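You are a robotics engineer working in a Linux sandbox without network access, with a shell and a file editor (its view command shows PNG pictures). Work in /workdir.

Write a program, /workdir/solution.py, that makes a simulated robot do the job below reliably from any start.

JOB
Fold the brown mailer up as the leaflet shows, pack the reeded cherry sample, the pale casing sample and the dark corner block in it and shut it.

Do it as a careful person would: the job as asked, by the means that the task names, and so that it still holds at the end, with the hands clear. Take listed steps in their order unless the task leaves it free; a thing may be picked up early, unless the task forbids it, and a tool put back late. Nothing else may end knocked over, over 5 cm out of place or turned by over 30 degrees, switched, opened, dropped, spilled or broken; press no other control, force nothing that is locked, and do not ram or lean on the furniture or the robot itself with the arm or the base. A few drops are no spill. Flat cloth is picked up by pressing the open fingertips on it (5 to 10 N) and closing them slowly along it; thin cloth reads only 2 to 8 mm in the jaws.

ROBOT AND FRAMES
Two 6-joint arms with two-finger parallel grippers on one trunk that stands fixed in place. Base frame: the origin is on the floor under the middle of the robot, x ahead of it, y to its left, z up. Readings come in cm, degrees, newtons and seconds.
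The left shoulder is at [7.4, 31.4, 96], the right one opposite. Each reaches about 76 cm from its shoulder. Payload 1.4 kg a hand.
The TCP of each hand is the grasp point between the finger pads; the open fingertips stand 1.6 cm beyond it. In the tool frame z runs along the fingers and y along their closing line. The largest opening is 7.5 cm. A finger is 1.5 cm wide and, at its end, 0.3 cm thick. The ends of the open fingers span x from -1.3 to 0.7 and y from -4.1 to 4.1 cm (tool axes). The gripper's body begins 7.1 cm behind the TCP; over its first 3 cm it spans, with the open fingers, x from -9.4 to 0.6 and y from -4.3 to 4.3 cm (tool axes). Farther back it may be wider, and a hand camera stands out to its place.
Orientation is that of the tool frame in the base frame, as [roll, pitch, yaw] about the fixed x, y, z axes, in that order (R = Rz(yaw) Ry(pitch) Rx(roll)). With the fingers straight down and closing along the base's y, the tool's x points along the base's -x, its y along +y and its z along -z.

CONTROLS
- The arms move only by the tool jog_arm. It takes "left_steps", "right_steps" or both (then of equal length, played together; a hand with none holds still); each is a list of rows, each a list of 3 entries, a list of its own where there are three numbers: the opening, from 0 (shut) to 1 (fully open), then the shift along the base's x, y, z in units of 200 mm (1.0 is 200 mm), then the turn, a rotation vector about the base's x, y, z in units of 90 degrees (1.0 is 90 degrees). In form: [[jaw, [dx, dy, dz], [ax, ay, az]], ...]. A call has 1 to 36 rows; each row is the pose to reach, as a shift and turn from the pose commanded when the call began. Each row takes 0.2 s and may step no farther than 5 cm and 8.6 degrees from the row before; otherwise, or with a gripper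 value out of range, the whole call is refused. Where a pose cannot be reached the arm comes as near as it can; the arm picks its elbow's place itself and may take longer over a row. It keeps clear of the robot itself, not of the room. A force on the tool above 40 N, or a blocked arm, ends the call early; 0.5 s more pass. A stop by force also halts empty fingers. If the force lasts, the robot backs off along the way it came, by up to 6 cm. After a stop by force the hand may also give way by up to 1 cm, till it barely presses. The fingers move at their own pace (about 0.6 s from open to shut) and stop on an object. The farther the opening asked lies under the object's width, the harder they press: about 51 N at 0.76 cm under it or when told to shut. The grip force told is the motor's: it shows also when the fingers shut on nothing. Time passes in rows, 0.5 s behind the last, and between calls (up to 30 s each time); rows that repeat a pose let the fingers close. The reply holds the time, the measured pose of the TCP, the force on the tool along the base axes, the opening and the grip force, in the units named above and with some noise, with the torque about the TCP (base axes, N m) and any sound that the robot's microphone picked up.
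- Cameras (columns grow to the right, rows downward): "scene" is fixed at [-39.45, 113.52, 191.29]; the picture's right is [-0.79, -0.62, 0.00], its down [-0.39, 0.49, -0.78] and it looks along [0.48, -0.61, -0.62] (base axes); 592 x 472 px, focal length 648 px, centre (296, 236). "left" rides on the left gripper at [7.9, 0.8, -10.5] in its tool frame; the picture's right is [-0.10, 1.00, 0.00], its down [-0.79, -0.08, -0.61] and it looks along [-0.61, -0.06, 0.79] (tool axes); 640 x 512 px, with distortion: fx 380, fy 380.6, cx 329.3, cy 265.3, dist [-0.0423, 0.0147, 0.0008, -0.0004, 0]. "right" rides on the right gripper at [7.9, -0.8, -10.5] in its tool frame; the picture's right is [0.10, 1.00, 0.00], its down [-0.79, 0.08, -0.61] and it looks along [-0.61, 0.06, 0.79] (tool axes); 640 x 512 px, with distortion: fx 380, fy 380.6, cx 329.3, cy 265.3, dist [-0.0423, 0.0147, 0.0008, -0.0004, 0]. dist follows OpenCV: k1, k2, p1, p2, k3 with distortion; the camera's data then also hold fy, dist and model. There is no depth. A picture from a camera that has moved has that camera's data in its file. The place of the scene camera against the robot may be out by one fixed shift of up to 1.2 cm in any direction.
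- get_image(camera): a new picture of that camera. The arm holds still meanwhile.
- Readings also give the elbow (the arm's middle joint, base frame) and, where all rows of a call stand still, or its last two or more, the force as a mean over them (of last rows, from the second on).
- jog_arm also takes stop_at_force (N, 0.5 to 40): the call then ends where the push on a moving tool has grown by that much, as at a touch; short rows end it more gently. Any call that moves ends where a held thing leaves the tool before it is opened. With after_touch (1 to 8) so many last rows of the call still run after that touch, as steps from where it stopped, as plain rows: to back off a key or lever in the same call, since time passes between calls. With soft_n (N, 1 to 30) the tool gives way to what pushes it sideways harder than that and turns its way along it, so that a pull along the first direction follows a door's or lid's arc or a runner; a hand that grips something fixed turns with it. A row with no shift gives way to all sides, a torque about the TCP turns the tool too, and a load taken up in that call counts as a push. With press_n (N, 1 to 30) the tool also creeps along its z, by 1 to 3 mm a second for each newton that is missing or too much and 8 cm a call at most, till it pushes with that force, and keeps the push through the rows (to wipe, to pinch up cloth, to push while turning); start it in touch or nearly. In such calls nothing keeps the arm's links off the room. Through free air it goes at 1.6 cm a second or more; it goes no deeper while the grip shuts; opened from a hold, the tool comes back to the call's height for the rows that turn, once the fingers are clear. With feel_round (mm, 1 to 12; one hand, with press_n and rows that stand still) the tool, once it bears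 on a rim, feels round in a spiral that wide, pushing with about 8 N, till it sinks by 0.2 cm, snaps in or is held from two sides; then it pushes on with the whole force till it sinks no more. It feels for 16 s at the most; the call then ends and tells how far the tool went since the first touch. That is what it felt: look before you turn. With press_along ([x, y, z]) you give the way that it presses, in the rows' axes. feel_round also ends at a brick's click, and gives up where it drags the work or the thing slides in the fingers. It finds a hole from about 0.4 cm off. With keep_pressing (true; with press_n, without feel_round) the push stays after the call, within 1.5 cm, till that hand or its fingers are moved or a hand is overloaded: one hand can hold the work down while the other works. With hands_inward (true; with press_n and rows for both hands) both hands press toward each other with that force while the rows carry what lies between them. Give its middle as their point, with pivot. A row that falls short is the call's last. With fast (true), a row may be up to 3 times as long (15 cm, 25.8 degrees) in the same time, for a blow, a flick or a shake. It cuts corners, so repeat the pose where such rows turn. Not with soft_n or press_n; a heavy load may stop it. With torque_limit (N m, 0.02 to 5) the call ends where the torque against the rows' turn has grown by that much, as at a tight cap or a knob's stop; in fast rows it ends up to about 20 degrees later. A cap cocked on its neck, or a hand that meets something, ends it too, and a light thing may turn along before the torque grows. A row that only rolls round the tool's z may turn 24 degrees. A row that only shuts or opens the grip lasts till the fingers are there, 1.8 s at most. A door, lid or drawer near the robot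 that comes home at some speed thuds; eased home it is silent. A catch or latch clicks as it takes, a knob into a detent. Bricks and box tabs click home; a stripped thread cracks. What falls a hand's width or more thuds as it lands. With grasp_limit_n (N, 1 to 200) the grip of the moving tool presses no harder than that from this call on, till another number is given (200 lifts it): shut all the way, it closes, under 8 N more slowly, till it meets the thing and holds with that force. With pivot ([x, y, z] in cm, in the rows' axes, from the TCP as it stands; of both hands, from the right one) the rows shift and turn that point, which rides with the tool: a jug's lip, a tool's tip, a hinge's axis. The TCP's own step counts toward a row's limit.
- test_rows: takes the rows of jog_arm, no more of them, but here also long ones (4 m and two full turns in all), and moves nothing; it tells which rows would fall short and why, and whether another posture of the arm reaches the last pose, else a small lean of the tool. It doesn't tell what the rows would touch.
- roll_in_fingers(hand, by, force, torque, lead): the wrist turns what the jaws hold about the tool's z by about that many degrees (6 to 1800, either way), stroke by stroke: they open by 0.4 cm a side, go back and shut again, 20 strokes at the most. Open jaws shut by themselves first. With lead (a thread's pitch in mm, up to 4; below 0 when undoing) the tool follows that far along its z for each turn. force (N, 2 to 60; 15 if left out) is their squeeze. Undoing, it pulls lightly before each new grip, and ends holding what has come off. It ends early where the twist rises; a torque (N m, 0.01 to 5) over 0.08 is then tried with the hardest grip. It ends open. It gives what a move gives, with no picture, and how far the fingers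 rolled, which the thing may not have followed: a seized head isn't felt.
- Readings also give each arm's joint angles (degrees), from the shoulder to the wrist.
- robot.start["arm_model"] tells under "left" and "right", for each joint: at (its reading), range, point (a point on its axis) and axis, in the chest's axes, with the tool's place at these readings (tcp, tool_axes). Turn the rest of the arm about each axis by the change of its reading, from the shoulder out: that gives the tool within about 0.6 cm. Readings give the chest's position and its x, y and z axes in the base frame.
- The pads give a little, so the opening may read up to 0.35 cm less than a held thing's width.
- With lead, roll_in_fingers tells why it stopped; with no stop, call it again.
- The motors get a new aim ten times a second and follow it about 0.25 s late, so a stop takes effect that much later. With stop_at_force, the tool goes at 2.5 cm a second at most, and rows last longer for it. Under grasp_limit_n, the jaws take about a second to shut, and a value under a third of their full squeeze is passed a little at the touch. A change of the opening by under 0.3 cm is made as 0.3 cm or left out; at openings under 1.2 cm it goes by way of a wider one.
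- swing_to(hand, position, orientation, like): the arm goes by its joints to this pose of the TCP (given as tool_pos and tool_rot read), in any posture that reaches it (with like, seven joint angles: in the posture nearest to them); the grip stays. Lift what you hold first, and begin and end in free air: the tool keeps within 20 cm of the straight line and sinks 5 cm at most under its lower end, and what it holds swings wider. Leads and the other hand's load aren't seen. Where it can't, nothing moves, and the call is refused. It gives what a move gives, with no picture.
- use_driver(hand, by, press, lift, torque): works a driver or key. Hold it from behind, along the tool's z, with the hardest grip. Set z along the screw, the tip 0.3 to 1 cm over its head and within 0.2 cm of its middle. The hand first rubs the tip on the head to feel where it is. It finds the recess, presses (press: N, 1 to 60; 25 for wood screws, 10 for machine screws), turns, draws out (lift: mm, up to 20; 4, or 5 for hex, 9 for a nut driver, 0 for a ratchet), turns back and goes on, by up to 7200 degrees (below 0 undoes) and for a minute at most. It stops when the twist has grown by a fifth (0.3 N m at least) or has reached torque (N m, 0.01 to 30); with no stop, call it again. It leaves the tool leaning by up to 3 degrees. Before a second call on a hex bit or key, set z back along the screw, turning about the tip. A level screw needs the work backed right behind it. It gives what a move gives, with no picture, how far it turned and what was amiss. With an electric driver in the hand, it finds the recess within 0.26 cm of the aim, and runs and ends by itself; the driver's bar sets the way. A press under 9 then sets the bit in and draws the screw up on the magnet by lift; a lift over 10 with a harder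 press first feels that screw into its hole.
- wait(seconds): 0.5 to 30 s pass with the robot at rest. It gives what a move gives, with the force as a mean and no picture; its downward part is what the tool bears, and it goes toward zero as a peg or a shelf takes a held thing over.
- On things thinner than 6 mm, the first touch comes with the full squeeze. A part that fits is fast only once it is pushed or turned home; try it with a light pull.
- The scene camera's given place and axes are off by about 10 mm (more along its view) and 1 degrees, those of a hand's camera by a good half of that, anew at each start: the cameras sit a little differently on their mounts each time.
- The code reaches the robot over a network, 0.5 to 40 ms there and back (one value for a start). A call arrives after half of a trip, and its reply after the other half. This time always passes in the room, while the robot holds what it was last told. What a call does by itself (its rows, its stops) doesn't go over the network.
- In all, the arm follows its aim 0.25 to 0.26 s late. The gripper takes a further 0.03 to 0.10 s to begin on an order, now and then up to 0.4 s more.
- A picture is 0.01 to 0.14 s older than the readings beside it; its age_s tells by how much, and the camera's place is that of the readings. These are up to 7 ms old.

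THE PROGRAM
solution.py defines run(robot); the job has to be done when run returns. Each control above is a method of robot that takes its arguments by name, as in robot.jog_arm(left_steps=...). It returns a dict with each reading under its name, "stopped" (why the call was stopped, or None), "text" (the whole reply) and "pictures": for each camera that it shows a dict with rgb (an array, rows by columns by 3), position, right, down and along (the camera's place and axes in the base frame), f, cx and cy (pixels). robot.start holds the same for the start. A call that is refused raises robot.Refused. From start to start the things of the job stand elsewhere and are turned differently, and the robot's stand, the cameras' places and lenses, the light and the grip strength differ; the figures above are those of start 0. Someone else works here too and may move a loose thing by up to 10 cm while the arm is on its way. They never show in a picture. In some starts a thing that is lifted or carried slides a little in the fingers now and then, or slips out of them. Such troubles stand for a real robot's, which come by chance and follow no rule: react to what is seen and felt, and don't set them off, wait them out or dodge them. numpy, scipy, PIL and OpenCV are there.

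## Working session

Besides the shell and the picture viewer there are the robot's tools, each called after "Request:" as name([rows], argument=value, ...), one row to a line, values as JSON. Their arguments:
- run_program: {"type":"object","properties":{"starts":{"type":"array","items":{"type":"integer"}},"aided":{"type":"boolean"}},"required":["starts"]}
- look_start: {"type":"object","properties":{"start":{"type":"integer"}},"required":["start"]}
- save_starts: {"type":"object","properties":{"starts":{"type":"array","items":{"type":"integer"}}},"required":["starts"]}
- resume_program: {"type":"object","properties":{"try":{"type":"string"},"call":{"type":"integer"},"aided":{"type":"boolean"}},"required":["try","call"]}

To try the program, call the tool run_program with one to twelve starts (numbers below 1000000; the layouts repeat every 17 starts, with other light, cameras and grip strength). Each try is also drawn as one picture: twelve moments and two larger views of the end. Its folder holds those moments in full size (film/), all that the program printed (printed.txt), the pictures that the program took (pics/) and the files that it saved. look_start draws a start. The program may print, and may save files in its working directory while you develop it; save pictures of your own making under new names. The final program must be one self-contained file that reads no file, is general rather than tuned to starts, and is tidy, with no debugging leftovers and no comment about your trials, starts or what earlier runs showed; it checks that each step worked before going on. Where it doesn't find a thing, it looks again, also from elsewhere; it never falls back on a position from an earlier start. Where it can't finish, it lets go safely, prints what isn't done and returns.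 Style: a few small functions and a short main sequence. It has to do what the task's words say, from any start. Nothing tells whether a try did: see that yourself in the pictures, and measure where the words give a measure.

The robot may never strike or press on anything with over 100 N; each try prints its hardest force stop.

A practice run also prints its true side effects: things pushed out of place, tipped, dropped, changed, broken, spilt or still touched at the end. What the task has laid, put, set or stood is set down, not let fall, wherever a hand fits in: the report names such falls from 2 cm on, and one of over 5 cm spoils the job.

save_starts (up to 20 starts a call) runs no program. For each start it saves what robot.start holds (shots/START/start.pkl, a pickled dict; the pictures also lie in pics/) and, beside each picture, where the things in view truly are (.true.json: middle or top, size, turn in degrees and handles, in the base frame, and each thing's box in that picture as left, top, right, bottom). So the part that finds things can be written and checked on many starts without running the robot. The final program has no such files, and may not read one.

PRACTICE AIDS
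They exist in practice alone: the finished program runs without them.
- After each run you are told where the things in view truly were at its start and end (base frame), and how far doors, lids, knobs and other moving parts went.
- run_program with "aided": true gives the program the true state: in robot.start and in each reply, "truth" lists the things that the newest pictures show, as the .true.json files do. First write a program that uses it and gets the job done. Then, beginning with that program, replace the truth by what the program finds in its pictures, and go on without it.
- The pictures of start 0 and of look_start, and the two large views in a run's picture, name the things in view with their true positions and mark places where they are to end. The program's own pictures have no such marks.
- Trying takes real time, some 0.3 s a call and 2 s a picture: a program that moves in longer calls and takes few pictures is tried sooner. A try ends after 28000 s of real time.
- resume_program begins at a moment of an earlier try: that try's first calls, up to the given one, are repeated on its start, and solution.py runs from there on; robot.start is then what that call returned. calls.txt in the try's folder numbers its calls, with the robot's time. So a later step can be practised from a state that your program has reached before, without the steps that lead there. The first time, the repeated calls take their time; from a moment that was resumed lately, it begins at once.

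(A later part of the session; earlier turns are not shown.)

```bash
cd /workdir; cat src/a_core.py src/b_eye.py
```

```text
"""Folds the brown mailer, packs the three wood samples in it and shuts it.

Lengths are in cm, angles in degrees and forces in N. Places are given in the robot's base
frame, but with heights counted from the table top.
"""
import contextlib
import itertools
import re
from collections import namedtuple

import cv2
import numpy as np
from scipy.ndimage import gaussian_filter1d, map_coordinates
from scipy.optimize import least_squares
from scipy.spatial.transform import Rotation

HANDS = ('left', 'right')
SIGN = {'left': 1, 'right': -1}
OTHER = {'left': 'right', 'right': 'left'}
TABLE_HEIGHT = 74  # nominal; the calibration takes up the difference


class Trouble(Exception):
    """A step did not go as it should."""


class Hitch(Trouble):
    """A move was stopped, refused or out of reach."""


# ---------------------------------------------------------------- geometry

X, Y, Z = np.eye(3)
ORIGIN = np.zeros(3)
inv, norm = np.linalg.inv, np.linalg.norm


def vec(*values):
    return np.array(values, float)


def cos(angle):
    return np.cos(np.radians(angle))


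def sin(angle):
    return np.sin(np.radians(angle))


def unit(v):
    return v / (norm(v, axis=-1, keepdims=True) + 1e-12)


def wrap(angle, period=360):
    return (angle + period / 2) % period - period / 2


def bearing(v):
    return np.degrees(np.arctan2(v[1], v[0]))


def rot(axis, angle):
    x, y, z = axis
    cross = np.array([[0, -z, y], [z, 0, -x], [-y, x, 0]])
    return np.eye(3) + sin(angle) * cross + (1 - cos(angle)) * cross @ cross


def rotvec(R):
    return Rotation.from_matrix(R).as_rotvec(degrees=True)


def pose(p=ORIGIN, R=np.eye(3)):
    T = np.eye(4)
    T[:3, :3], T[:3, 3] = R, p
    return T


def twist(v):
    """The pose of a shift v[:3] and a rotation vector v[3:]."""
    return pose(v[:3], rot(unit(v[3:]), norm(v[3:])))


def flat_pose(x, y, yaw=0):
    return pose([x, y, 0], rot(Z, yaw))


def spoke(angle):
    """The way a panel points, outward and up, when it is raised by this angle."""
    return vec(cos(angle), 0, sin(angle))


def hinged(point, axis, angle):
    R = rot(axis, angle)
    return pose(point - R @ point, R)


def apply(T, points):
    return np.asarray(points, float) @ T[:3, :3].T + T[:3, 3]


def difference(a, b):
    """Shift and rotation vector that lead from pose a to pose b."""
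    return b[:3, 3] - a[:3, 3], rotvec(b[:3, :3] @ a[:3, :3].T)


def blend(a, b, share):
    shift, turn = difference(a, b)
    return pose(a[:3, 3] + shift * share, rot(unit(turn), norm(turn) * share) @ a[:3, :3])


# ---------------------------------------------------------------- hand poses

# A waypoint: the pose T of a point of the hand (counted from between the fingertips), the force
# that the hand is to exert there, and the gap between the fingers.
Way = namedtuple('Way', 'T point push gap')
FULL_GAP = 7.5


def tool(tilt=0, lean=0, spin=0, yaw=0):
    """Fingers down and the camera on the robot's side; then the camera is spun toward the middle,
    and the top of the hand is leaned toward the robot and tilted outward."""
    down = np.column_stack([-Y, -X, -Z])
    return rot(Y, tilt) @ rot(Z, yaw) @ rot(X, lean) @ rot(Z, -spin) @ down


def pad(gap, x=0):
    """The tip of the outer finger, which with spin -90 is the far one; -pad() is the other."""
    return vec(x, -gap / 2, 0)


class Side:
    """Makes waypoints in one hand's half of the table, so that a step serves for either hand.

    Its axes are outward, away from the robot and up, squared to the given pose."""

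    def __init__(self, hand, centre):
        quarters = round(bearing(centre[:, 0]) / 90) + 1
        self.hand = hand
        self.mirror = np.diag([1, -SIGN[hand], 1, 1])
        self.frame = centre @ pose(R=rot(Z, -90 * quarters) @ np.diag([-SIGN[hand], 1, 1]))

    def __call__(self, p, R, push=ORIGIN, gap=0, point=ORIGIN):
        return Way(self.frame @ pose(p, R) @ self.mirror, self.mirror[:3, :3] @ point,
                   self.frame[:3, :3] @ push, gap)

    def local(self, p):
        return apply(inv(self.frame), p)


# ---------------------------------------------------------------- arms

TIP = pose([0, 0, 1.6])
JOINT_RANGE = vec([-148, -88, 2, -88, 2, -118], [173, 118, 175, 88, 178, 118])
WORK_RANGE = vec([-140, -80, 25, -84, 6, -114], [165, 112, 168, 84, 174, 114])
STIFFNESS = vec(80, 80, 80, 10, 10, 10)  # N m / rad
FRICTION = vec(.2, .75, .45, .35, .35, .35)  # by how much a moving joint trails its aim


def shoulder(hand):
    return vec(6, 30 * SIGN[hand])


def forward(hand, q):
    """The pose between the fingertips for joint angles q, with each joint's place and axis."""
    s = SIGN[hand]
    points = vec([6, 0, 91.91], [8, 0, 96], [8, 0, 122.4], [32.5, 0, 128.4], [39.9, 0, 132.35],
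                 [43.43, 0, 128.4], [58.13, 0, 124]) + [0, 30 * s, -TABLE_HEIGHT]
    T, places, axes = np.eye(4), [], []
    for point, axis, angle in zip(points, (-s * Z, Y, Y, Y, s * Z, -s * X), q - [0, 0, 90, 0, 90, 0]):
        places.append(apply(T, point))
        axes.append(T[:3, :3] @ axis)
        T = T @ hinged(point, axis, angle)
    return T @ pose(points[6], rot(Y, 90)), np.array(places), np.array(axes)


def inverse(hand, goal, q, point, limits):
    """Joint angles near q that bring the hand's point to the goal, and by how much they miss."""
    for _ in range(40):
        T, places, axes = forward(hand, q)
        T = T @ pose(point)
        shift, turn = difference(T, goal)
        miss = np.r_[shift, 5 * np.radians(turn)]
        jacobian = np.vstack([np.cross(axes, T[:3, 3] - places).T, 5 * axes.T])
        for _ in range(3):
            step = np.degrees(np.linalg.solve(jacobian.T @ jacobian + .3 * np.eye(6), jacobian.T @ miss))
            jacobian[:, (q <= limits[0]) & (step < 0) | (q >= limits[1]) & (step > 0)] = 0
        q = np.clip(q + step / max(1, abs(step).max() / 15), *limits)
        if abs(step).max() < .02:
            break
    return q, norm(miss)


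class Arm:
    """One arm, with the errors of its readings and the give and friction of its joints."""

    def __init__(self, hand, start):
        self.hand = hand
        self.errors = np.zeros(15)  # of the joint zeros, the camera mount and the shoulder's place
        self.heading, self.point = np.zeros(6), ORIGIN
        self.read(start)
        self.mount = inv(self.reading @ TIP) @ camera_pose(start['pictures'][hand])
        self.sent, self.goal, self.bias = self.reading, self.q, np.zeros(6)
        self.gap, self.push = min(self.opening, FULL_GAP), ORIGIN
        self.adrift = True  # whether the robot's commanded pose is only roughly known

    def read(self, reply):
        p, angles, joints, self.opening = (
            reply[f'{self.hand}_{key}'] for key in ('tool_pos', 'tool_rot', 'joint angles', 'opening'))
        self.reading = pose(p - TABLE_HEIGHT * Z, Rotation.from_euler('xyz', angles, degrees=True).as_matrix())
        self.q = inverse(self.hand, self.reading @ TIP, np.delete(joints, 2), ORIGIN, JOINT_RANGE)[0]

    def tip(self, q, errors=None):
        errors = self.errors if errors is None else errors
        return pose(errors[12:]) @ forward(self.hand, q + errors[:6])[0]

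    def camera(self, q, errors=None):
        errors = self.errors if errors is None else errors
        return self.tip(q, errors) @ self.mount @ twist(errors[6:12])

    def place(self):
        """Where the point of the last waypoint has got to."""
        return apply(self.tip(self.q), self.point)

    def solve(self, T, point, q=None):
        if q is None:
            q = vec(-SIGN[self.hand] * bearing(T[:2, 3] - shoulder(self.hand)), 40, 90, 45, 90, 0)
        zeros = self.errors[:6]
        q, miss = inverse(self.hand, pose(-self.errors[12:]) @ T, q + zeros, point, WORK_RANGE + zeros)
        return q - zeros, miss

    def reaches(self, way):
        q, miss = self.solve(way.T, way.point)
        return miss < .1 and q[2] > 33

    def row(self, q, motion):
        """The command that brings the joints to q against their friction and the wanted push."""
        self.heading = np.where(abs(motion) > .04, np.sign(motion), self.heading)
        T, places, axes = forward(self.hand, q)
        give = np.degrees(np.cross(axes, apply(T, self.point) - places) @ self.push / 100 / STIFFNESS)
        aim = np.clip(q + self.bias + self.heading * FRICTION + give, *JOINT_RANGE)
        return forward(self.hand, aim)[0] @ inv(TIP), self.gap

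    def plan(self, ways, step, turn):
        rows, before = [], self.q
        for way in ways:
            start, push, gap = self.tip(self.goal) @ pose(way.point), self.push, self.gap
            shift, angle = difference(start, way.T)
            count = int(np.ceil(max(1, norm(shift) / step, norm(angle) / turn, norm(way.push - push) / 3)))
            self.point = way.point
            for share in np.arange(1, count + 1) / count:
                q, miss = self.solve(blend(start, way.T, share), way.point, self.goal)
                if miss > 1.5:
                    raise Hitch(f'the {self.hand} hand does not reach {way.T[:3, 3].round()}')
                self.push, self.gap = push + (way.push - push) * share, gap + (way.gap - gap) * share
                rows.append(self.row(q, q - before))
                self.goal = before = q
        return rows

    def correct(self, tolerance):
        """Rows that aim beyond the goal by part of what is still missing."""
        if norm(difference(self.tip(self.q), self.tip(self.goal))[0]) <= tolerance:
            return []
        lag = self.goal - self.q
        lag[abs(lag) <= [.04, .04, .06, .1, .12, .3]] = 0
        change, rows = lag * np.where(np.sign(lag) == self.heading, .3, .05), []
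        for _ in range(2):
            self.bias = np.clip(self.bias + change, -8, 8)
            rows.append(self.row(self.goal, lag))
        return rows


class Rig:
    """The robot: moves its hands along waypoints and takes pictures."""

    def __init__(self, robot):
        self.robot, self.clicks = robot, 0
        self.arms = {hand: Arm(hand, robot.start) for hand in HANDS}

    def call(self, control, **arguments):
        try:
            reply = getattr(self.robot, control)(**arguments)
        except self.robot.Refused as refusal:
            raise Hitch(f'{control} was refused: {refusal}')
        self.clicks += str(reply.get('heard')).count('click')
        for hand, arm in self.arms.items():
            if f'{hand}_tool_pos' in reply:
                arm.read(reply)
        return reply

    def wait(self, seconds):
        self.call('wait', seconds=seconds)

    def look(self, hand):
        """Takes a picture. As the hand is in free air then, its commanded pose is set anew if need be."""
        arm = self.arms[hand]
        if arm.adrift:
            angles = Rotation.from_matrix(arm.sent[:3, :3]).as_euler('xyz', degrees=True)
            self.call('swing_to', hand=hand, position=(arm.sent[:3, 3] + TABLE_HEIGHT * Z).tolist(),
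                      orientation=angles.tolist(), like=np.insert(arm.q, 2, 0).tolist())
            arm.adrift = False
        return Picture(self.call('get_image', camera=hand)['pictures'][hand], arm.camera(arm.q))

    def jaws(self, hand, gap, force=200):
        """Moves the fingers alone, and limits their force from now on."""
        self.arms[hand].gap = gap
        self.call('jog_arm', grasp_limit_n=force, **{f'{hand}_steps': [[gap / FULL_GAP, [0] * 3, [0] * 3]] * 5})

    def relax(self, *hands):
        """Forgets the corrections that were made for a load."""
        for hand in hands or HANDS:
            self.arms[hand].bias = np.zeros(6)

    def go(self, hand, *ways, **options):
        self.move({hand: ways}, **options)

    def move(self, paths, step=2.5, turn=7, within=None, tries=4):
        """Moves along the paths; with `within`, closes in on their ends to that distance."""
        try:
            self.play({hand: self.arms[hand].plan(ways, step, turn) for hand, ways in paths.items()})
            for _ in range(tries if within else 0):
                self.play({hand: self.arms[hand].correct(within) for hand in paths})
        except Hitch:
            self.relax(*paths)
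            for hand in paths:
                self.arms[hand].goal, self.arms[hand].push = self.arms[hand].q, ORIGIN
            raise

    def play(self, rows):
        """Plays the hands' rows together, split up to the robot's limits."""
        hands = [hand for hand in rows if rows[hand]]
        fine, before = [], [self.arms[hand].sent for hand in hands]
        for i in range(max(map(len, rows.values()))):
            poses, gaps = zip(*(rows[hand][min(i, len(rows[hand]) - 1)] for hand in hands))
            count = 1 + int(max(max(norm(shift) / 4.8, norm(turn) / 8.3)
                                for shift, turn in map(difference, before, poses)))
            fine += [[(blend(a, b, (k + 1) / count), gap) for a, b, gap in zip(before, poses, gaps)]
                     for k in range(count)]
            before = poses
        for first in range(0, len(fine), 36):
            steps = {}
            for hand, part in zip(hands, zip(*fine[first:first + 36])):
                arm = self.arms[hand]
                changes = [(gap, *difference(arm.sent, T)) for T, gap in part]
                steps[f'{hand}_steps'] = [[float(np.clip(gap / FULL_GAP, 0, 1)), (shift / 20).tolist(),
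                                           (turn / 90).tolist()] for gap, shift, turn in changes]
                arm.sent = part[-1][0]
            reply = self.call('jog_arm', **steps)
            stop = reply['stopped'] or next((key for key in reply if 'out of reach' in key), None)
            if stop:
                for hand in hands:
                    self.arms[hand].sent, self.arms[hand].adrift = self.arms[hand].reading, True
                if 'held thing left' not in stop:
                    raise Hitch(stop)
                done = first + int(re.search(r'row (\d+)', stop).group(1)) - 1
                return self.play(dict(zip(hands, zip(*fine[done:]))))


# ---------------------------------------------------------------- the mailer's shape

def both_halves(half):
    return half + [(-x, y) for x, y in half[::-1]]


# Each panel of the flat blank: the panel it hangs on, the way it points, and its outline, which
# begins on its crease. x runs along the box, y from the front wall toward the lid.
PANELS = {
    'base': (None, Y, both_halves([(9.83, -5.65), (9.83, 5.65)])),
    'front': ('base', -Y, both_halves([(9.5, -5.65), (9.5, -11.95), (1.05, -11.95), (.7, -11.15), (0, -10.9)])),
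    'back': ('base', Y, both_halves([(9.5, 5.65), (9.5, 11.97)])),
    'lid': ('back', Y, both_halves([(8.7, 11.97), (8.7, 22.93)])),
    'tuck': ('lid', Y, both_halves([(8.2, 22.93), (8.2, 26.5), (7.93, 27.5), (7.2, 28.23), (6.2, 28.5)])),
}
EAR = [(9.5, 5.9), (14.35, 5.9), (14.75, 6.4), (14.75, 10.1), (12.3, 11.6), (9.5, 11.75)]
SIDE_PANELS = {
    'front ear': ('front', [(x, -y) for x, y in EAR]),
    'back ear': ('back', EAR),
    'wing': ('lid', [(8.7, 12.1), (9.5, 12.4), (11, 13.1), (12.1, 14), (13, 15.1), (14.15, 17), (14.15, 20.4),
                     (8.7, 22.15)]),
    'outer': ('base', [(9.83, -5.78), (16.12, -5.78), (16.12, 5.78), (9.83, 5.78)]),
    'top': ('outer', [(16.12, -5.35), (16.82, -5.35), (16.82, 5.35), (16.12, 5.35)]),
    'inner': ('top', [(16.82, -5.35), (23, -5.05), (23, -4), (23.25, -3.9), (23.25, -2), (23, -1.9), (23, 1.9),
                      (23.25, 2), (23.25, 3.9), (23, 4), (23, 5.05), (16.82, 5.35)]),
}
PANELS.update({
    f'{hand} {name}': (parent if parent in PANELS else f'{hand} {parent}', -SIGN[hand] * X,
                       [(-SIGN[hand] * x, y) for x, y in corners])
    for hand in HANDS for name, (parent, corners) in SIDE_PANELS.items()})
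BOARD = .3
CORNERS = [np.c_[corners, np.full(len(corners), BOARD / 2)] for _, _, corners in PANELS.values()]


def rim_points(spacing=.5):
    """Points round all panels: their panel's number, their place and their edge's direction."""
    points = []
    for number, corners in enumerate(CORNERS):
        for a, b in zip(corners, np.roll(corners, -1, 0)):
            count = int(norm(b - a) / spacing)
            points += [(number, a + (b - a) * (k + .5) / count, unit(b - a)) for k in range(count)]
    return map(np.array, zip(*points))


RIM_PANEL, RIM_PLACE, RIM_ALONG = rim_points()


class Mailer(namedtuple('Mailer', 'T folds root', defaults=({}, 'base'))):
    """The mailer: the pose of the blank's frame, its creases' angles and the panel that lies flat."""

    def folded(self, folds, **changes):
        return self._replace(folds={**self.folds, **folds}, **changes)

    def frames(self):
        frames = {None: np.eye(4)}
        for (name, (parent, way, _)), corners in zip(PANELS.items(), CORNERS):
            angle = self.folds.get(name)
            frames[name] = frames[parent] @ hinged(corners[0], np.cross(way, Z), angle) if angle else frames[parent]
        return self.T @ inv(frames[self.root]) @ np.array([frames[name] for name in PANELS])

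    def rim(self, chosen, points=RIM_PLACE, weight=1):
        frames = self.frames()[RIM_PANEL[chosen]]
        return np.einsum('nij,nj->ni', frames[:, :3, :3], points[chosen]) + weight * frames[:, :3, 3]


# ---------------------------------------------------------------- the samples

Kind = namedtuple('Kind', 'length width hue slot')  # slot: its place along the box
KINDS = {'reeded cherry sample': Kind(7.5, 4.4, 1.74, -5.35),
         'pale casing sample': Kind(7.5, 4.4, .55, 5.35),
         'dark corner block': Kind(4.6, 4.6, 1.34, 0)}
THICKNESS = 1.8
Sample = namedtuple('Sample', 'place heading')


def grid(step, z):
    """Points over the part of the table that is within reach, as an image."""
    return np.stack(np.broadcast_arrays(np.arange(15, 78, step), np.arange(-72, 72, step)[:, None], z), -1)


# ---------------------------------------------------------------- pictures

def camera_pose(data):
    return pose(data['position'] - TABLE_HEIGHT * Z, np.column_stack([data['right'], data['down'], data['along']]))


class Picture:
    """A picture with its camera's pose. `light` is the brightness against the table's. `hue` is 0 on the
    green table and about 1 on card; `warmth` is the same, but fades in the shade and is nan on the dark hands."""

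    def __init__(self, data, T):
        self.T = T
        self.focal, self.centre = vec(data['f'], data.get('fy', data['f'])), vec(data['cx'], data['cy'])
        self.distortion = np.array(data.get('dist', np.zeros(5)), float)
        rgb = cv2.GaussianBlur(data['rgb'].astype(np.float32), (0, 0), .8)
        coarse = cv2.blur(rgb, (7, 7))[::4, ::4].reshape(-1, 3)
        coarse = coarse[coarse.sum(1) > 150]
        hue = coarse[:, 0] / coarse[:, 1]
        red, green, _ = (rgb / np.median(coarse[hue < 1.06 * np.percentile(hue, 4)], 0)).transpose(2, 0, 1)
        self.hue, self.light = 7 * (red - green) / (red + green + .02), (red + green) / 2
        warmth = 7 * (red - green) / (red + green + .5)
        self.warmth = np.where((self.light > .3) | (warmth > .75), warmth, np.nan)

    @property
    def eye(self):
        return self.T[:3, 3]

    def pixels(self, points, T=None):
        p = apply(inv(self.T if T is None else T), points)
        x, y = np.moveaxis(np.clip(p[..., :2] / np.maximum(p[..., 2:], 1), -2.5, 2.5), -1, 0)
        k1, k2, p1, p2, k3 = self.distortion
        r = x * x + y * y
        scale = 1 + r * (k1 + r * (k2 + r * k3))
        bent = x * scale + 2 * p1 * x * y + p2 * (r + 2 * x * x), y * scale + p1 * (r + 2 * y * y) + 2 * p2 * x * y
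        return np.stack(bent, -1) * self.focal + self.centre

    def at(self, image, points):
        """The image's values where it shows the points; nan outside of it."""
        return map_coordinates(image, np.moveaxis(self.pixels(points), -1, 0)[::-1], order=1, cval=np.nan)

    def silhouette(self, mailer):
        """The rim points on the mailer's silhouette: numbers, places and directions outward."""
        def spot(places):
            return np.clip(self.pixels(places).round() + 600, 0, 1799).astype(np.int32)

        canvas = np.zeros((1800, 1800), np.uint8)
        for frame, corners in zip(mailer.frames(), CORNERS):
            outline = np.linspace(corners, np.roll(corners, -1, 0), 4, False, axis=1).reshape(-1, 3)
            cv2.fillPoly(canvas, [spot(apply(frame, outline))], 1)
        numbers = np.arange(len(RIM_PANEL))
        points = mailer.rim(numbers)
        across = unit(np.cross(mailer.rim(numbers, RIM_ALONG, 0), points - self.eye))
        ahead, behind = (canvas[tuple(spot(points + s * across).T[::-1])].astype(int) for s in (.5, -.5))
        keep = ahead != behind
        return numbers[keep], points[keep], (across * (behind - ahead)[:, None])[keep]

    def edges(self, mailer, reach):
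        """Where card gives way to table near the silhouette: the rim points' numbers, the planes
        (point, normal) in which they are seen, and how many could have been seen."""
        numbers, points, outward = self.silhouette(mailer)
        offsets = np.arange(-reach - .4, reach + .41, .05)
        warmth = self.at(self.warmth, points[:, None] + offsets[:, None] * outward[:, None])
        fall = -gaussian_filter1d(np.minimum(warmth, 1.2), 2, order=1, truncate=3)[:, 8:-8]
        best = np.argmax(np.nan_to_num(fall) * np.exp(-.5 * (offsets[8:-8] / reach) ** 2), 1)
        each = np.arange(len(points))
        found = (fall[each, best] > .06) & (warmth[each, best + 14] < .5)
        thickness = BOARD / 2 * abs((mailer.frames()[RIM_PANEL[numbers], :3, 2] * outward).sum(1))
        seen = points + (offsets[best + 8] - thickness)[:, None] * outward
        return numbers[found], seen[found], outward[found], np.isfinite(fall[:, fall.shape[1] // 2]).sum()

    def search(self, mailer, shift, turn, step):
        """The mailer moved over the table, within these bounds, to where it fits best."""
        _, points, outward = self.silhouette(mailer)
        ray = points - self.eye
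        outward = unit(outward - ray * outward[:, 2:] / ray[:, 2:]) * step * .8
        pairs = np.stack([points - outward, points + outward])[:, ::len(points) // 110 + 1]
        card = np.clip(2 * self.warmth - 1, -1, 1)
        grid = np.arange(-shift, shift + .01, step)
        shifts, best = vec(*itertools.product(grid, grid, [0])), []
        for angle in np.arange(-turn, turn + .01, 3 * step):
            T = hinged(mailer.T[:3, 3], Z, angle)
            inside, outside = np.nan_to_num(self.at(card, apply(T, pairs)[:, None] + shifts[:, None]))
            score = (inside - outside).sum(1)
            best.append((score.max(), pose(shifts[score.argmax()]) @ T))
        return mailer._replace(T=max(best, key=lambda entry: entry[0])[1] @ mailer.T)

    def fit(self, mailer, creases=(), free=(0, 1, 5), reaches=(2, 1, .5, .3)):
        """Fits the pose and the given creases to the edges; also gives the share that fits."""
        def changed(v):
            motion = np.zeros(6)
            motion[list(free)] = v[:len(free)]
            folds = {name: mailer.folds.get(name, 0) + 10 * by for name, by in zip(creases, v[len(free):])}
            return mailer.folded(folds, T=mailer.T @ twist(motion * [1, 1, 1, 4, 4, 4]))

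        def misses(v):
            return np.r_[((changed(v).rim(numbers) - seen) * outward).sum(1), .15 * reach * v]

        v = np.zeros(len(free) + len(creases))
        for reach in reaches:
            numbers, seen, outward, visible = self.edges(changed(v), reach)
            v = least_squares(misses, v, loss='cauchy', f_scale=reach / 4, xtol=1e-3, ftol=1e-4).x
        return changed(v), (abs(misses(v)[:len(numbers)]) < .2).sum() / max(visible, 40)

    def scan(self, mailer, crease):
        """The fold of a flap at which its edges fall best on edges in the picture."""
        flat, bent = (mailer.folded({crease: angle}).rim(slice(None)) for angle in (0, 50))
        moving = np.flatnonzero(norm(bent - flat, axis=1) > .8)
        angles, scores = np.arange(-70, 121, 2), []
        for trial in (mailer.folded({crease: angle}) for angle in angles):
            points = trial.rim(moving)
            rays = unit(points - self.eye)
            across = unit(np.cross(trial.rim(moving, RIM_ALONG, 0), rays))
            light, hue = (self.at(image, points + vec(-.3, 0, .3)[:, None, None] * across)
                          for image in (self.light, self.hue))
            contrast = np.minimum(np.ptp(np.log(light + .05), 0) + .4 * np.ptp(hue, 0), .6) * (hue.max(0) > .7)
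            facing = abs((trial.frames()[RIM_PANEL[moving], :3, 2] * rays).sum(1))
            scores.append(np.nansum(contrast * np.clip(facing * 3, .5, 1)))
        return angles[gaussian_filter1d(scores, 1).argmax()]

    def fingertip(self, guess):
        """The pixel of the dark finger's end near the guess, or None."""
        left, top = guess.round().astype(int) - (36, 28)
        light = self.light[top:top + 66, left:left + 72]
        dark = (light < (np.percentile(light[-8:], 12) + np.percentile(light[:12], 30)) / 2).astype(np.uint8)
        _, labels = cv2.connectedComponents(cv2.morphologyEx(dark, cv2.MORPH_OPEN, np.ones((3, 3))))
        finger = labels == np.bincount(labels[-1], labels[-1] > 0).argmax()
        row = finger.any(1).argmax()
        if not 4 <= row < 54 or not 10 <= (column := int(np.flatnonzero(finger[row + 2]).mean())) < 61:
            return None
        patch = light[row - 3:row + 8, column - 10:column + 11]
        ground, tip = np.median(patch[0]), np.median(patch[7:, 9:12])
        cover = np.clip((ground - patch) / max(ground - tip, .3), 0, 1)
        cover[cover < .12] = 0
        if cover[0].sum() > 1.5 or not 4 < cover[7].sum() < 17:
            return None
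        return vec(left + column - 10 + cover[3:7].sum(0) @ np.arange(21) / cover[3:7].sum(),
                   top + row + 3.5 - cover[:7, 8:13].mean(1).sum())

    def bare(self, points):
        return (abs(self.at(self.warmth, points)) < .2) & (self.at(self.light, points) > .4)

    def blobs(self, mask, z):
        """The mask's patches of about a sample's size, on the plane z: their points and those round them."""
        points = grid(.15, z)
        image = (self.at(mask.astype(np.float32), points) > .5).astype(np.uint8)
        image = cv2.morphologyEx(cv2.medianBlur(image, 5), cv2.MORPH_OPEN, np.ones((7, 7)))
        count, labels, stats, _ = cv2.connectedComponentsWithStats(image)
        for blob in (labels == k for k in range(1, count) if 600 < stats[k, 4] < 3200):
            yield points[blob], points[cv2.dilate(blob.astype(np.uint8), np.ones((13, 13))) > blob]

    def samples(self):
        """The samples that lie in full view on the table, each with its misfit."""
        _, labels = cv2.connectedComponents(cv2.erode((self.light < .3).astype(np.uint8), np.ones((5, 5))))
        clear = cv2.dilate((np.isin(labels, labels[-1]) & (labels > 0)).astype(np.uint8), np.ones((11, 11))) == 0
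        bright = (self.light > 1.4) & (self.hue < .75)
        for mask, lowest, doubt in ((self.hue > .3) | bright, 0, 0), (self.hue > 1.15, .3, .3), (bright, 1.2, .4):
            for inside, ring in self.blobs(mask & clear, (lowest + THICKNESS) / 2):
                hue, table = np.median(self.at(self.hue, inside)), self.bare(ring).mean()
                place, sides, angle = cv2.minAreaRect(inside[:, :2].astype(np.float32))
                slant = (place - self.eye[:2]) / self.eye[2] * (THICKNESS - lowest)
                sides = sides - abs(slant @ rot(Z, angle)[:2, :2])
                for name, kind in KINDS.items():
                    misfit = (doubt + norm(np.sort(sides) - (kind.width, kind.length))
                              + 3 * max(0, abs(hue - kind.hue) - .2) + 4 * max(0, .45 - table))
                    if misfit < 1.5:
                        yield misfit, name, Sample(vec(*place), angle + 90 * sides.argmax())
```

```bash
cd /workdir; cat src/c_setup.py
```

```text
# ---------------------------------------------------------------- looking

FLAT_PLACE = flat_pose(40, -10)  # where the back wall is folded
STATION = flat_pose(43, 0, -90)  # where the box is finished
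BLANK_MIDDLE = vec(0, 3, 0)
SEEN = .35  # the share of the silhouette that has to fit


def aloft(hand, out=38, away=28, lean=0):
    return Side(hand, flat_pose(0, 0, -90))([out, away, 23], tool(0, lean))


def pointing(hand, target, distance, tilt, lean, spin=0, gap=0):
    R = tool(tilt, lean, spin)
    return Side(hand, flat_pose(*target[:2], -90))(-distance * R[:, 2], R, gap=gap)


def outlooks(hand):
    """Poses from which a hand's camera covers its half of the table."""
    return [aloft(hand, 14, 27), aloft(hand, 28, 46, 8), aloft(hand, 46, 27)]


def best(fits):
    return max(fits, key=lambda fit: fit[1])


class Job(Rig):
    """The robot with what it knows of the things on the table."""

    def __init__(self, robot):
        super().__init__(robot)
        self.mailer, self.samples = Mailer(flat_pose(44, -8)), {}
        self.bare = None  # the free parts of the table
        self.picture = None  # the last one that showed the mailer
        self.holder, self.grip = None, None  # the hand that holds the mailer in place, and its waypoint

    def side(self, hand):
        return Side(hand, self.mailer.T)

    def expect(self, folds, **changes):
        self.mailer = self.mailer.folded(folds, **changes)

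    def hold(self, hand, *ways, **options):
        self.go(hand, *ways, **options)
        self.holder, self.grip = hand, ways[-1]

    def see(self, hand, *creases, guesses=({},)):
        """Measures the mailer's pose and the given creases, beginning from each of the guessed folds;
        looks again from elsewhere if need be."""
        arm = self.arms[hand]
        here = Way(arm.tip(arm.goal), ORIGIN, ORIGIN, arm.gap)
        for step in (None, [-2, 3 * SIGN[hand], 4], [0, 8 * SIGN[hand], 2]):
            if step:
                self.go(hand, here._replace(T=pose(step) @ here.T))
            picture = self.look(hand)
            fits = [picture.fit(self.mailer.folded(folds), creases) for folds in guesses]
            mailer, share = best(fits)
            if share < .65:
                moved = best(picture.fit(picture.search(guess._replace(T=self.mailer.T), 12, 36, 1.5), creases)
                             for guess, _ in fits)
                mailer, share = moved if moved[1] > share + .05 else (mailer, share)
            if share > SEEN:
                self.mailer, self.picture = mailer, picture
                return [mailer.folds[name] for name in creases]
        raise Trouble('the mailer is not to be seen where it should be')

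    def note_samples(self, pictures):
        sightings = sorted((entry for picture in pictures for entry in picture.samples()),
                           key=lambda entry: -entry[0])
        found = {name: sample for _, name, sample in sightings}
        self.samples.update(found)
        return found


def let_go(job, hand):
    """Sets down the sample that a hand may hold, opens the hand and draws it back."""
    arm = job.arms[hand]
    T = arm.tip(arm.q)
    job.relax(hand)
    if arm.gap < 3.5 < arm.opening:
        T = pose(-T[2, 3] * Z) @ T
        job.go(hand, Way(T, ORIGIN, ORIGIN, arm.gap), step=.6)
    opened = Way(pose(T[:3, 3], rot(X, -4 * SIGN[hand]) @ T[:3, :3]), ORIGIN, ORIGIN, min(arm.opening + 2, FULL_GAP))
    job.go(hand, *[opened] * 3, opened._replace(T=T @ pose(-np.clip(20 - T[2, 3], 0, 10) * Z)), aloft(hand))


def retried(failure, tries=3):
    """Repeats a step till it tells that it has worked. After a hitch the working hands draw back first."""
    def decorate(step):
        def repeated(job, *arguments):
            for _ in range(tries):
                try:
                    if result := step(job, *arguments):
                        return result
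                except Hitch:
                    for hand in HANDS:
                        with contextlib.suppress(Hitch):
                            job.go(hand, job.grip) if hand == job.holder else let_go(job, hand)
            raise Trouble(failure.format(*arguments))
        return repeated
    return decorate


# The doubt in an arm's joint zeros, its camera's place and turn on the hand, and its shoulder's place.
ERROR_SPREAD = vec(.7, .7, .7, 4, 1.5, 2, .4, .4, .6, .6, .6, .6, 1.5, .5, .5)
Shot = namedtuple('Shot', 'arm q picture edges')


def fingertips_in(picture, arm):
    """Pairs of a fingertip's place on the hand and its pixel."""
    tips = [vec(.54, y, -.08) for y in ([0] if arm.opening < .1 else vec(-1, 1) * (arm.opening / 2 + .2))]
    pixels = [picture.fingertip(picture.pixels(tip, arm.mount @ twist(arm.errors[6:12]))) for tip in tips]
    return [(tip, pixel) for tip, pixel in zip(tips, pixels) if pixel is not None]


def fit_errors(job, shots, tips):
    """Fits both arms' errors and the blank's pose to the shots; tells whether they all agree."""
    def misses(v):
        errors, blank = dict(zip(HANDS, v[3:].reshape(2, -1))), flat_pose(*v[:3])
        edges = [((apply(picture.T @ inv(arm.camera(q, errors[arm.hand])) @ blank, RIM_PLACE[numbers]) - seen)
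                  * outward).sum(1) for arm, q, picture, (numbers, seen, outward, _) in shots]
        pixels = [picture.pixels(tip, arm.mount @ twist(errors[arm.hand][6:12])) - pixel
                  for arm, picture, (tip, pixel) in tips]
        return edges, np.r_[np.ravel(pixels) / 3, v[3:] / np.tile(ERROR_SPREAD, 2) / 2]

    def weighted(v):
        edges, others = misses(v)
        return np.r_[np.concatenate(edges), others]

    T = job.mailer.T
    v = least_squares(weighted, np.r_[T[:2, 3], bearing(T[:, 0]), np.zeros(30)], ftol=1e-4).x
    if max(np.median(abs(edges)) for edges in misses(v)[0]) > .4:
        return False
    job.mailer = Mailer(flat_pose(*v[:3]))
    for hand, errors in zip(HANDS, v[3:].reshape(2, -1)):
        job.arms[hand].errors = errors
    return True


@retried('the pictures of the blank do not agree')
def calibrate(job, views):
    """Learns the errors of arms and cameras from pictures of the flat blank, and gives these."""
    shots, tips, taken = [], [], []
    for hand, arm in job.arms.items():
        for way in filter(arm.reaches, views(hand, apply(job.mailer.T, BLANK_MIDDLE))):
            job.go(hand, way, way, step=4)
            picture = job.look(hand)
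            taken.append((arm, arm.q, picture))
            tips += [(arm, picture, tip) for tip in fingertips_in(picture, arm)]
            mailer, share = picture.fit(picture.search(job.mailer, 12, 18, 2), (), range(6), (3, 2, 1, .5, .3))
            edges = picture.edges(mailer, .3)
            if share > SEEN and len(edges[0]) > 50:
                shots.append(Shot(arm, arm.q, picture, edges))
        job.go(hand, aloft(hand), step=4)
    enough = all(sum(shot.arm is arm for shot in shots) > 1 for arm in job.arms.values())
    if not (enough and fit_errors(job, shots, tips)):
        return find_blank(job)
    for arm, q, picture in taken:
        picture.T = arm.camera(q)
    return [picture for _, _, picture in taken]


def wide_views(hand, middle):
    target = np.clip(middle[0], 36, 48), SIGN[hand] * np.clip(SIGN[hand] * middle[1], -12, 20)
    return [pointing(hand, target, 20, 20, 5, gap=FULL_GAP), pointing(hand, target, 17, 40, 12),
            pointing(hand, target, 19, 25, 0, -45), *outlooks(hand)]


def close_views(hand, middle):
    target = middle + [4, 6 * SIGN[hand], 0]
    return [pointing(hand, target, *view) for view in (
        (16, 5, 5, 45, FULL_GAP), (15, 5, 32, 0, FULL_GAP), (13, 45, 30), (15, 50, 5), (17, 20, 5, -50),
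        (16, 45, 0, -85))]


def find_blank(job):
    for out, away in (14, 30), (26, 40):
        job.move({hand: [aloft(hand, out, away)] for hand in HANDS}, step=4)
        fits = [picture.fit(picture.search(Mailer(flat_pose(44, -8)), 28, 180, 2), (), range(6), (3, 2, 1, .5))
                for picture in map(job.look, HANDS)]
        mailer, share = best(fits)
        if share > SEEN:
            job.mailer = Mailer(flat_pose(*mailer.T[:2, 3], bearing(mailer.T[:, 0])))
            return job.move({hand: [aloft(hand)] for hand in HANDS}, step=4)
    raise Trouble('the flat mailer was not found')


def survey(job):
    """Finds the blank, the samples and the free parts of the table."""
    find_blank(job)
    pictures = calibrate(job, wide_views)
    job.bare = sum(picture.bare(grid(1, 0)) for picture in pictures) > sum(
        picture.at(picture.light, grid(1, 0)) > .4 for picture in pictures) / 2
    job.note_samples(pictures)
    for name in KINDS:
        if name not in job.samples:
            find_sample(job, name)


# ---------------------------------------------------------------- handling the samples

PACKING_LEAN = 25  # clears both the upright lid and the front wall


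def nearer_hand(place):
    return 'left' if place[1] > 0 else 'right'


def poke(hand, place, z, push=ORIGIN, gap=0):
    """The fingertips at a place, the hand leaning back as far as the reach demands."""
    reach = place[:2] - shoulder(hand)
    lean = np.clip((norm(reach) - 42) * 2, 0, 40)
    return Way(pose([*place[:2], z], rot(Z, bearing(reach) - 90) @ tool(0, lean)), ORIGIN, push, gap)


def find_sample(job, name):
    """Looks for a sample where it was last seen, then all over the table."""
    def view_of(place):
        hand = nearer_hand(place)
        return hand, poke(hand, place - unit(place - shoulder(hand)) * 4, 14, gap=FULL_GAP)

    hands = HANDS[::SIGN[nearer_hand(job.samples[name].place)]] if name in job.samples else HANDS
    views = [(hand, way._replace(gap=gap)) for gap in (0, FULL_GAP) for hand in hands for way in outlooks(hand)]
    views[:0] = [view_of(job.samples[name].place)] if name in job.samples else []
    for hand, way in views:
        job.move({hand: [way], OTHER[hand]: [aloft(OTHER[hand])]}, step=4)
        if name in job.note_samples([job.look(hand)]):
            return
    raise Trouble(f'the {name} was not found')


def around(sample, lean):
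    """Makes waypoints for the fingers on the two long sides of a sample."""
    R = rot(Z, sample.heading - 90)
    return lambda z, gap, down=0: Way(pose([*sample.place - .35 * R[:2, 1], z], R @ tool(0, lean)),
                                      vec(.54, 0, 0), -down * Z, gap)


def ways_to_hold(job, name, sample, leans):
    """Those of the leans at which a hand can hold the sample, each with the hand's heading."""
    hand, kind = nearer_hand(sample.place), KINDS[name]
    radial = bearing(sample.place - shoulder(hand))
    offsets = wrap(sample.heading - radial + np.arange(0, 360, 90 if kind.length == kind.width else 180))
    for lean in leans:
        for offset in sorted(offsets[abs(offsets) < 105], key=abs):
            held = Sample(sample.place, radial + offset)
            at = around(held, lean)
            camera_clear = lean == 0 or apply(at(0, 0).T, [9.5, 0, -12])[0] > 20.5
            if camera_clear and all(job.arms[hand].reaches(at(z, 0)) for z in (0, 8)):
                yield held, lean


def pull_closer(job, hand, place):
    """Hooks two fingertips behind a sample that lies too far off, and draws it in."""
    def at(distance, z, down=0):
        return poke(hand, shoulder(hand) + distance * unit(reach), z, -down * Z, 3)

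    reach = place - shoulder(hand)
    behind, nearer = min(norm(reach) + 7, 65), max(norm(reach) - 10, 46)
    job.go(hand, at(behind, 6), at(behind, 3), within=.3)
    job.go(hand, at(behind, 0, 1), at(behind, 0, 1), at(nearer, 0, 1), step=.8)
    job.go(hand, at(nearer + 1.5, 1), at(nearer + 1.5, 10))


def grips(job, hand, name):
    return abs(job.arms[hand].opening - KINDS[name].width) < .6


def pick_up(job, name, leans):
    """Takes a sample and lifts it a little; gives the hand and its lean, or None after a miss."""
    hand = nearer_hand(job.samples[name].place)
    held, lean = next(ways_to_hold(job, name, job.samples[name], leans), (None, None))
    if not held:
        return pull_closer(job, hand, job.samples[name].place)
    above = around(held, lean)(0, FULL_GAP)
    job.relax()
    job.go(hand, above._replace(T=above.T @ pose(-10 * Z)), within=.3)
    job.note_samples([job.look(hand)])
    sample = job.samples[name]
    if norm(sample.place - held.place) > 2.5:
        return None
    at = around(Sample(sample.place, held.heading + np.clip(wrap(sample.heading - held.heading, 90), -8, 8)), lean)
    job.go(hand, at(3.5, FULL_GAP), within=.25)
    job.go(hand, at(.4, FULL_GAP), step=1, within=.25)
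    job.go(hand, at(0, FULL_GAP, 1), *[at(-.1, gap, 2) for gap in (7, 6, 5, 4, 3, 3, 3)])
    if not grips(job, hand, name):
        return job.go(hand, *[at(.5, FULL_GAP)] * 3, at(10, FULL_GAP))
    job.go(hand, at(3.5, 3))
    return hand, lean


def footprint(name, sample, margin=0):
    half = vec(KINDS[name].length, KINDS[name].width) / 2 + margin
    return sample.place + vec(*itertools.product((-1, 0, 1), repeat=2)) * half @ rot(Z, -sample.heading)[:2, :2]


def in_the_way(job, points):
    """Whether the blank or the hands will sweep over one of these points."""
    path = np.linspace(apply(job.mailer.T, BLANK_MIDDLE), apply(FLAT_PLACE, BLANK_MIDDLE), 6)[:, :2]
    x, y = points.T
    return bool((norm(points[:, None] - path, axis=2) < 27).any()
                or ((x < 55.5) & (-42 < y) & (y < 26) | (x < 52) & (abs(y) < 42)).any())


def parking_place(job, name, hand, lean):
    """A free place on the table, out of the way if possible, from which the sample can be packed."""
    cells = grid(1, 0)[..., :2]
    others = [sample.place for other, sample in job.samples.items() if other != name]
    own = norm(cells - job.samples[name].place, axis=2) < 5
    free = cv2.morphologyEx((job.bare | own).astype(np.uint8), cv2.MORPH_CLOSE, np.ones((5, 5)))
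    spots = [Sample(place, np.clip(bearing(place - shoulder(hand)), -10, 10)) for place in cells[free > 0]
             if nearer_hand(place) == hand and norm(place - shoulder(hand)) < (47 + lean / 2)
             and all(norm((place - other) / [10, 8]) > 1 for other in others)]
    for spot in sorted(spots, key=lambda spot: (in_the_way(job, footprint(name, spot, .8)),
                                                norm(spot.place - vec(46, 46 * SIGN[hand])))):
        if (map_coordinates(free, (footprint(name, spot, 1.2) - cells[0, 0]).T[::-1], order=0).all()
                and all(any(ways_to_hold(job, name, spot, [each])) for each in (lean, PACKING_LEAN))):
            return spot
    raise Trouble(f'there is no room to put the {name} aside')


def ready_to_pack(job, name):
    return any(ways_to_hold(job, name, job.samples[name], [PACKING_LEAN]))


@retried('the {} could not be put aside', 10)
def put_aside(job, name):
    """Moves a sample to where it is out of the way and easy to take."""
    find_sample(job, name)
    if ready_to_pack(job, name) and not in_the_way(job, footprint(name, job.samples[name])):
        return True
    if taken := pick_up(job, name, (PACKING_LEAN, 12, 36, 0)):
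        hand, lean = taken
        job.samples[name] = parking_place(job, name, hand, lean)
        at = around(job.samples[name], lean)
        job.go(hand, at(3.5, 3), within=.3)
        job.go(hand, at(0, 3, 2), step=.6)
        job.go(hand, *[at(.3, 6.5)] * 3, at(8, 6.5))
    return False


# ---------------------------------------------------------------- sliding the blank

DRAG_SPOTS = vec([18, 0, 0], [-18, 0, 0], [0, -9, 0], [0, 25, 0], [12, -8.8, 0], [-12, -8.8, 0],
                 [11, 18.5, 0], [-11, 18.5, 0], [12, 8.8, 0], [-12, 8.8, 0])
DRAG_FORCE = 5
DRAG_YIELD = .75  # the share of the fingertips' way that the blank follows


def drag_tracks(job, shift, turn):
    """Two fingertips' tracks, as far apart as can be, for this move of the blank."""
    T = job.mailer.T
    middle = apply(T, BLANK_MIDDLE)
    table_edge = np.percentile(grid(1, 0)[0, job.bare[job.bare.any(1)].argmax(1), 0], 10)
    for part in 1, .75, .5, .3:
        tracks = np.stack([apply(pose(shift * t) @ hinged(middle, Z, turn * t) @ T, DRAG_SPOTS)
                           for t in np.linspace(0, part, 14)], 1)
        usable = [[track for track in tracks if track[:, 0].min() > max(table_edge + 2, 25)
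                   and norm(track[:, :2] - shoulder(hand), axis=1).max() < 58 and norm(track[-1] - track[0]) < 11]
                  for hand in HANDS]
        spread, pair = max((((a - b)[:, 1].min(), (a, b)) for a, b in itertools.product(*usable)),
                           key=lambda entry: entry[0], default=(0, None))
        if spread > 19:
            return dict(zip(HANDS, pair))
    raise Trouble('the hands do not reach the blank')


@retried('the blank could not be slid into place', 22)
def slide_blank(job):
    """Slides the flat blank under two fingertips toward where the folding begins."""
    middle, press = apply(job.mailer.T, BLANK_MIDDLE), -DRAG_FORCE * Z
    job.move({hand: [pointing(hand, [42, np.clip(middle[1], -12, 4) + 8 * SIGN[hand]], 18, 22, 8)]
              for hand in HANDS}, step=4)
    job.see(nearer_hand(middle))
    shift = apply(FLAT_PLACE, BLANK_MIDDLE) - apply(job.mailer.T, BLANK_MIDDLE)
    turn = -bearing(job.mailer.T[:, 0])
    if abs(turn) < 4 and norm(shift) < 1.5:
        job.move({hand: [aloft(hand)] for hand in HANDS}, step=4)
        return True
    tracks = drag_tracks(job, shift / DRAG_YIELD, np.clip(turn / DRAG_YIELD, -45, 45)).items()
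    job.move({hand: [poke(hand, track[0], 6), poke(hand, track[0], 1.5)] for hand, track in tracks}, step=3)
    job.move({hand: [poke(hand, track[0], 0, press)] for hand, track in tracks}, step=.5)
    job.move({hand: [poke(hand, b, 0, press + DRAG_FORCE / 2 * unit(b - a)) for a, b in zip(track, track[1:])]
              for hand, track in tracks}, step=4)
    job.move({hand: [poke(hand, track[-1], 0, press), poke(hand, track[-1], 1.2), poke(hand, track[-1], 6)]
              for hand, track in tracks})
    (a, b), (c, d) = (track[[0, -1]] for _, track in tracks)
    moved = pose((b + d - a - c) / 2) @ hinged((a + c) / 2, Z, wrap(bearing(b - d) - bearing(a - c)))
    job.expect({}, T=blend(job.mailer.T, moved @ job.mailer.T, DRAG_YIELD))
    return False


def make_room(job):
    for name in sorted(KINDS, key=lambda name: job.samples[name].place[0]):
        put_aside(job, name)
    slide_blank(job)
    calibrate(job, close_views)
```

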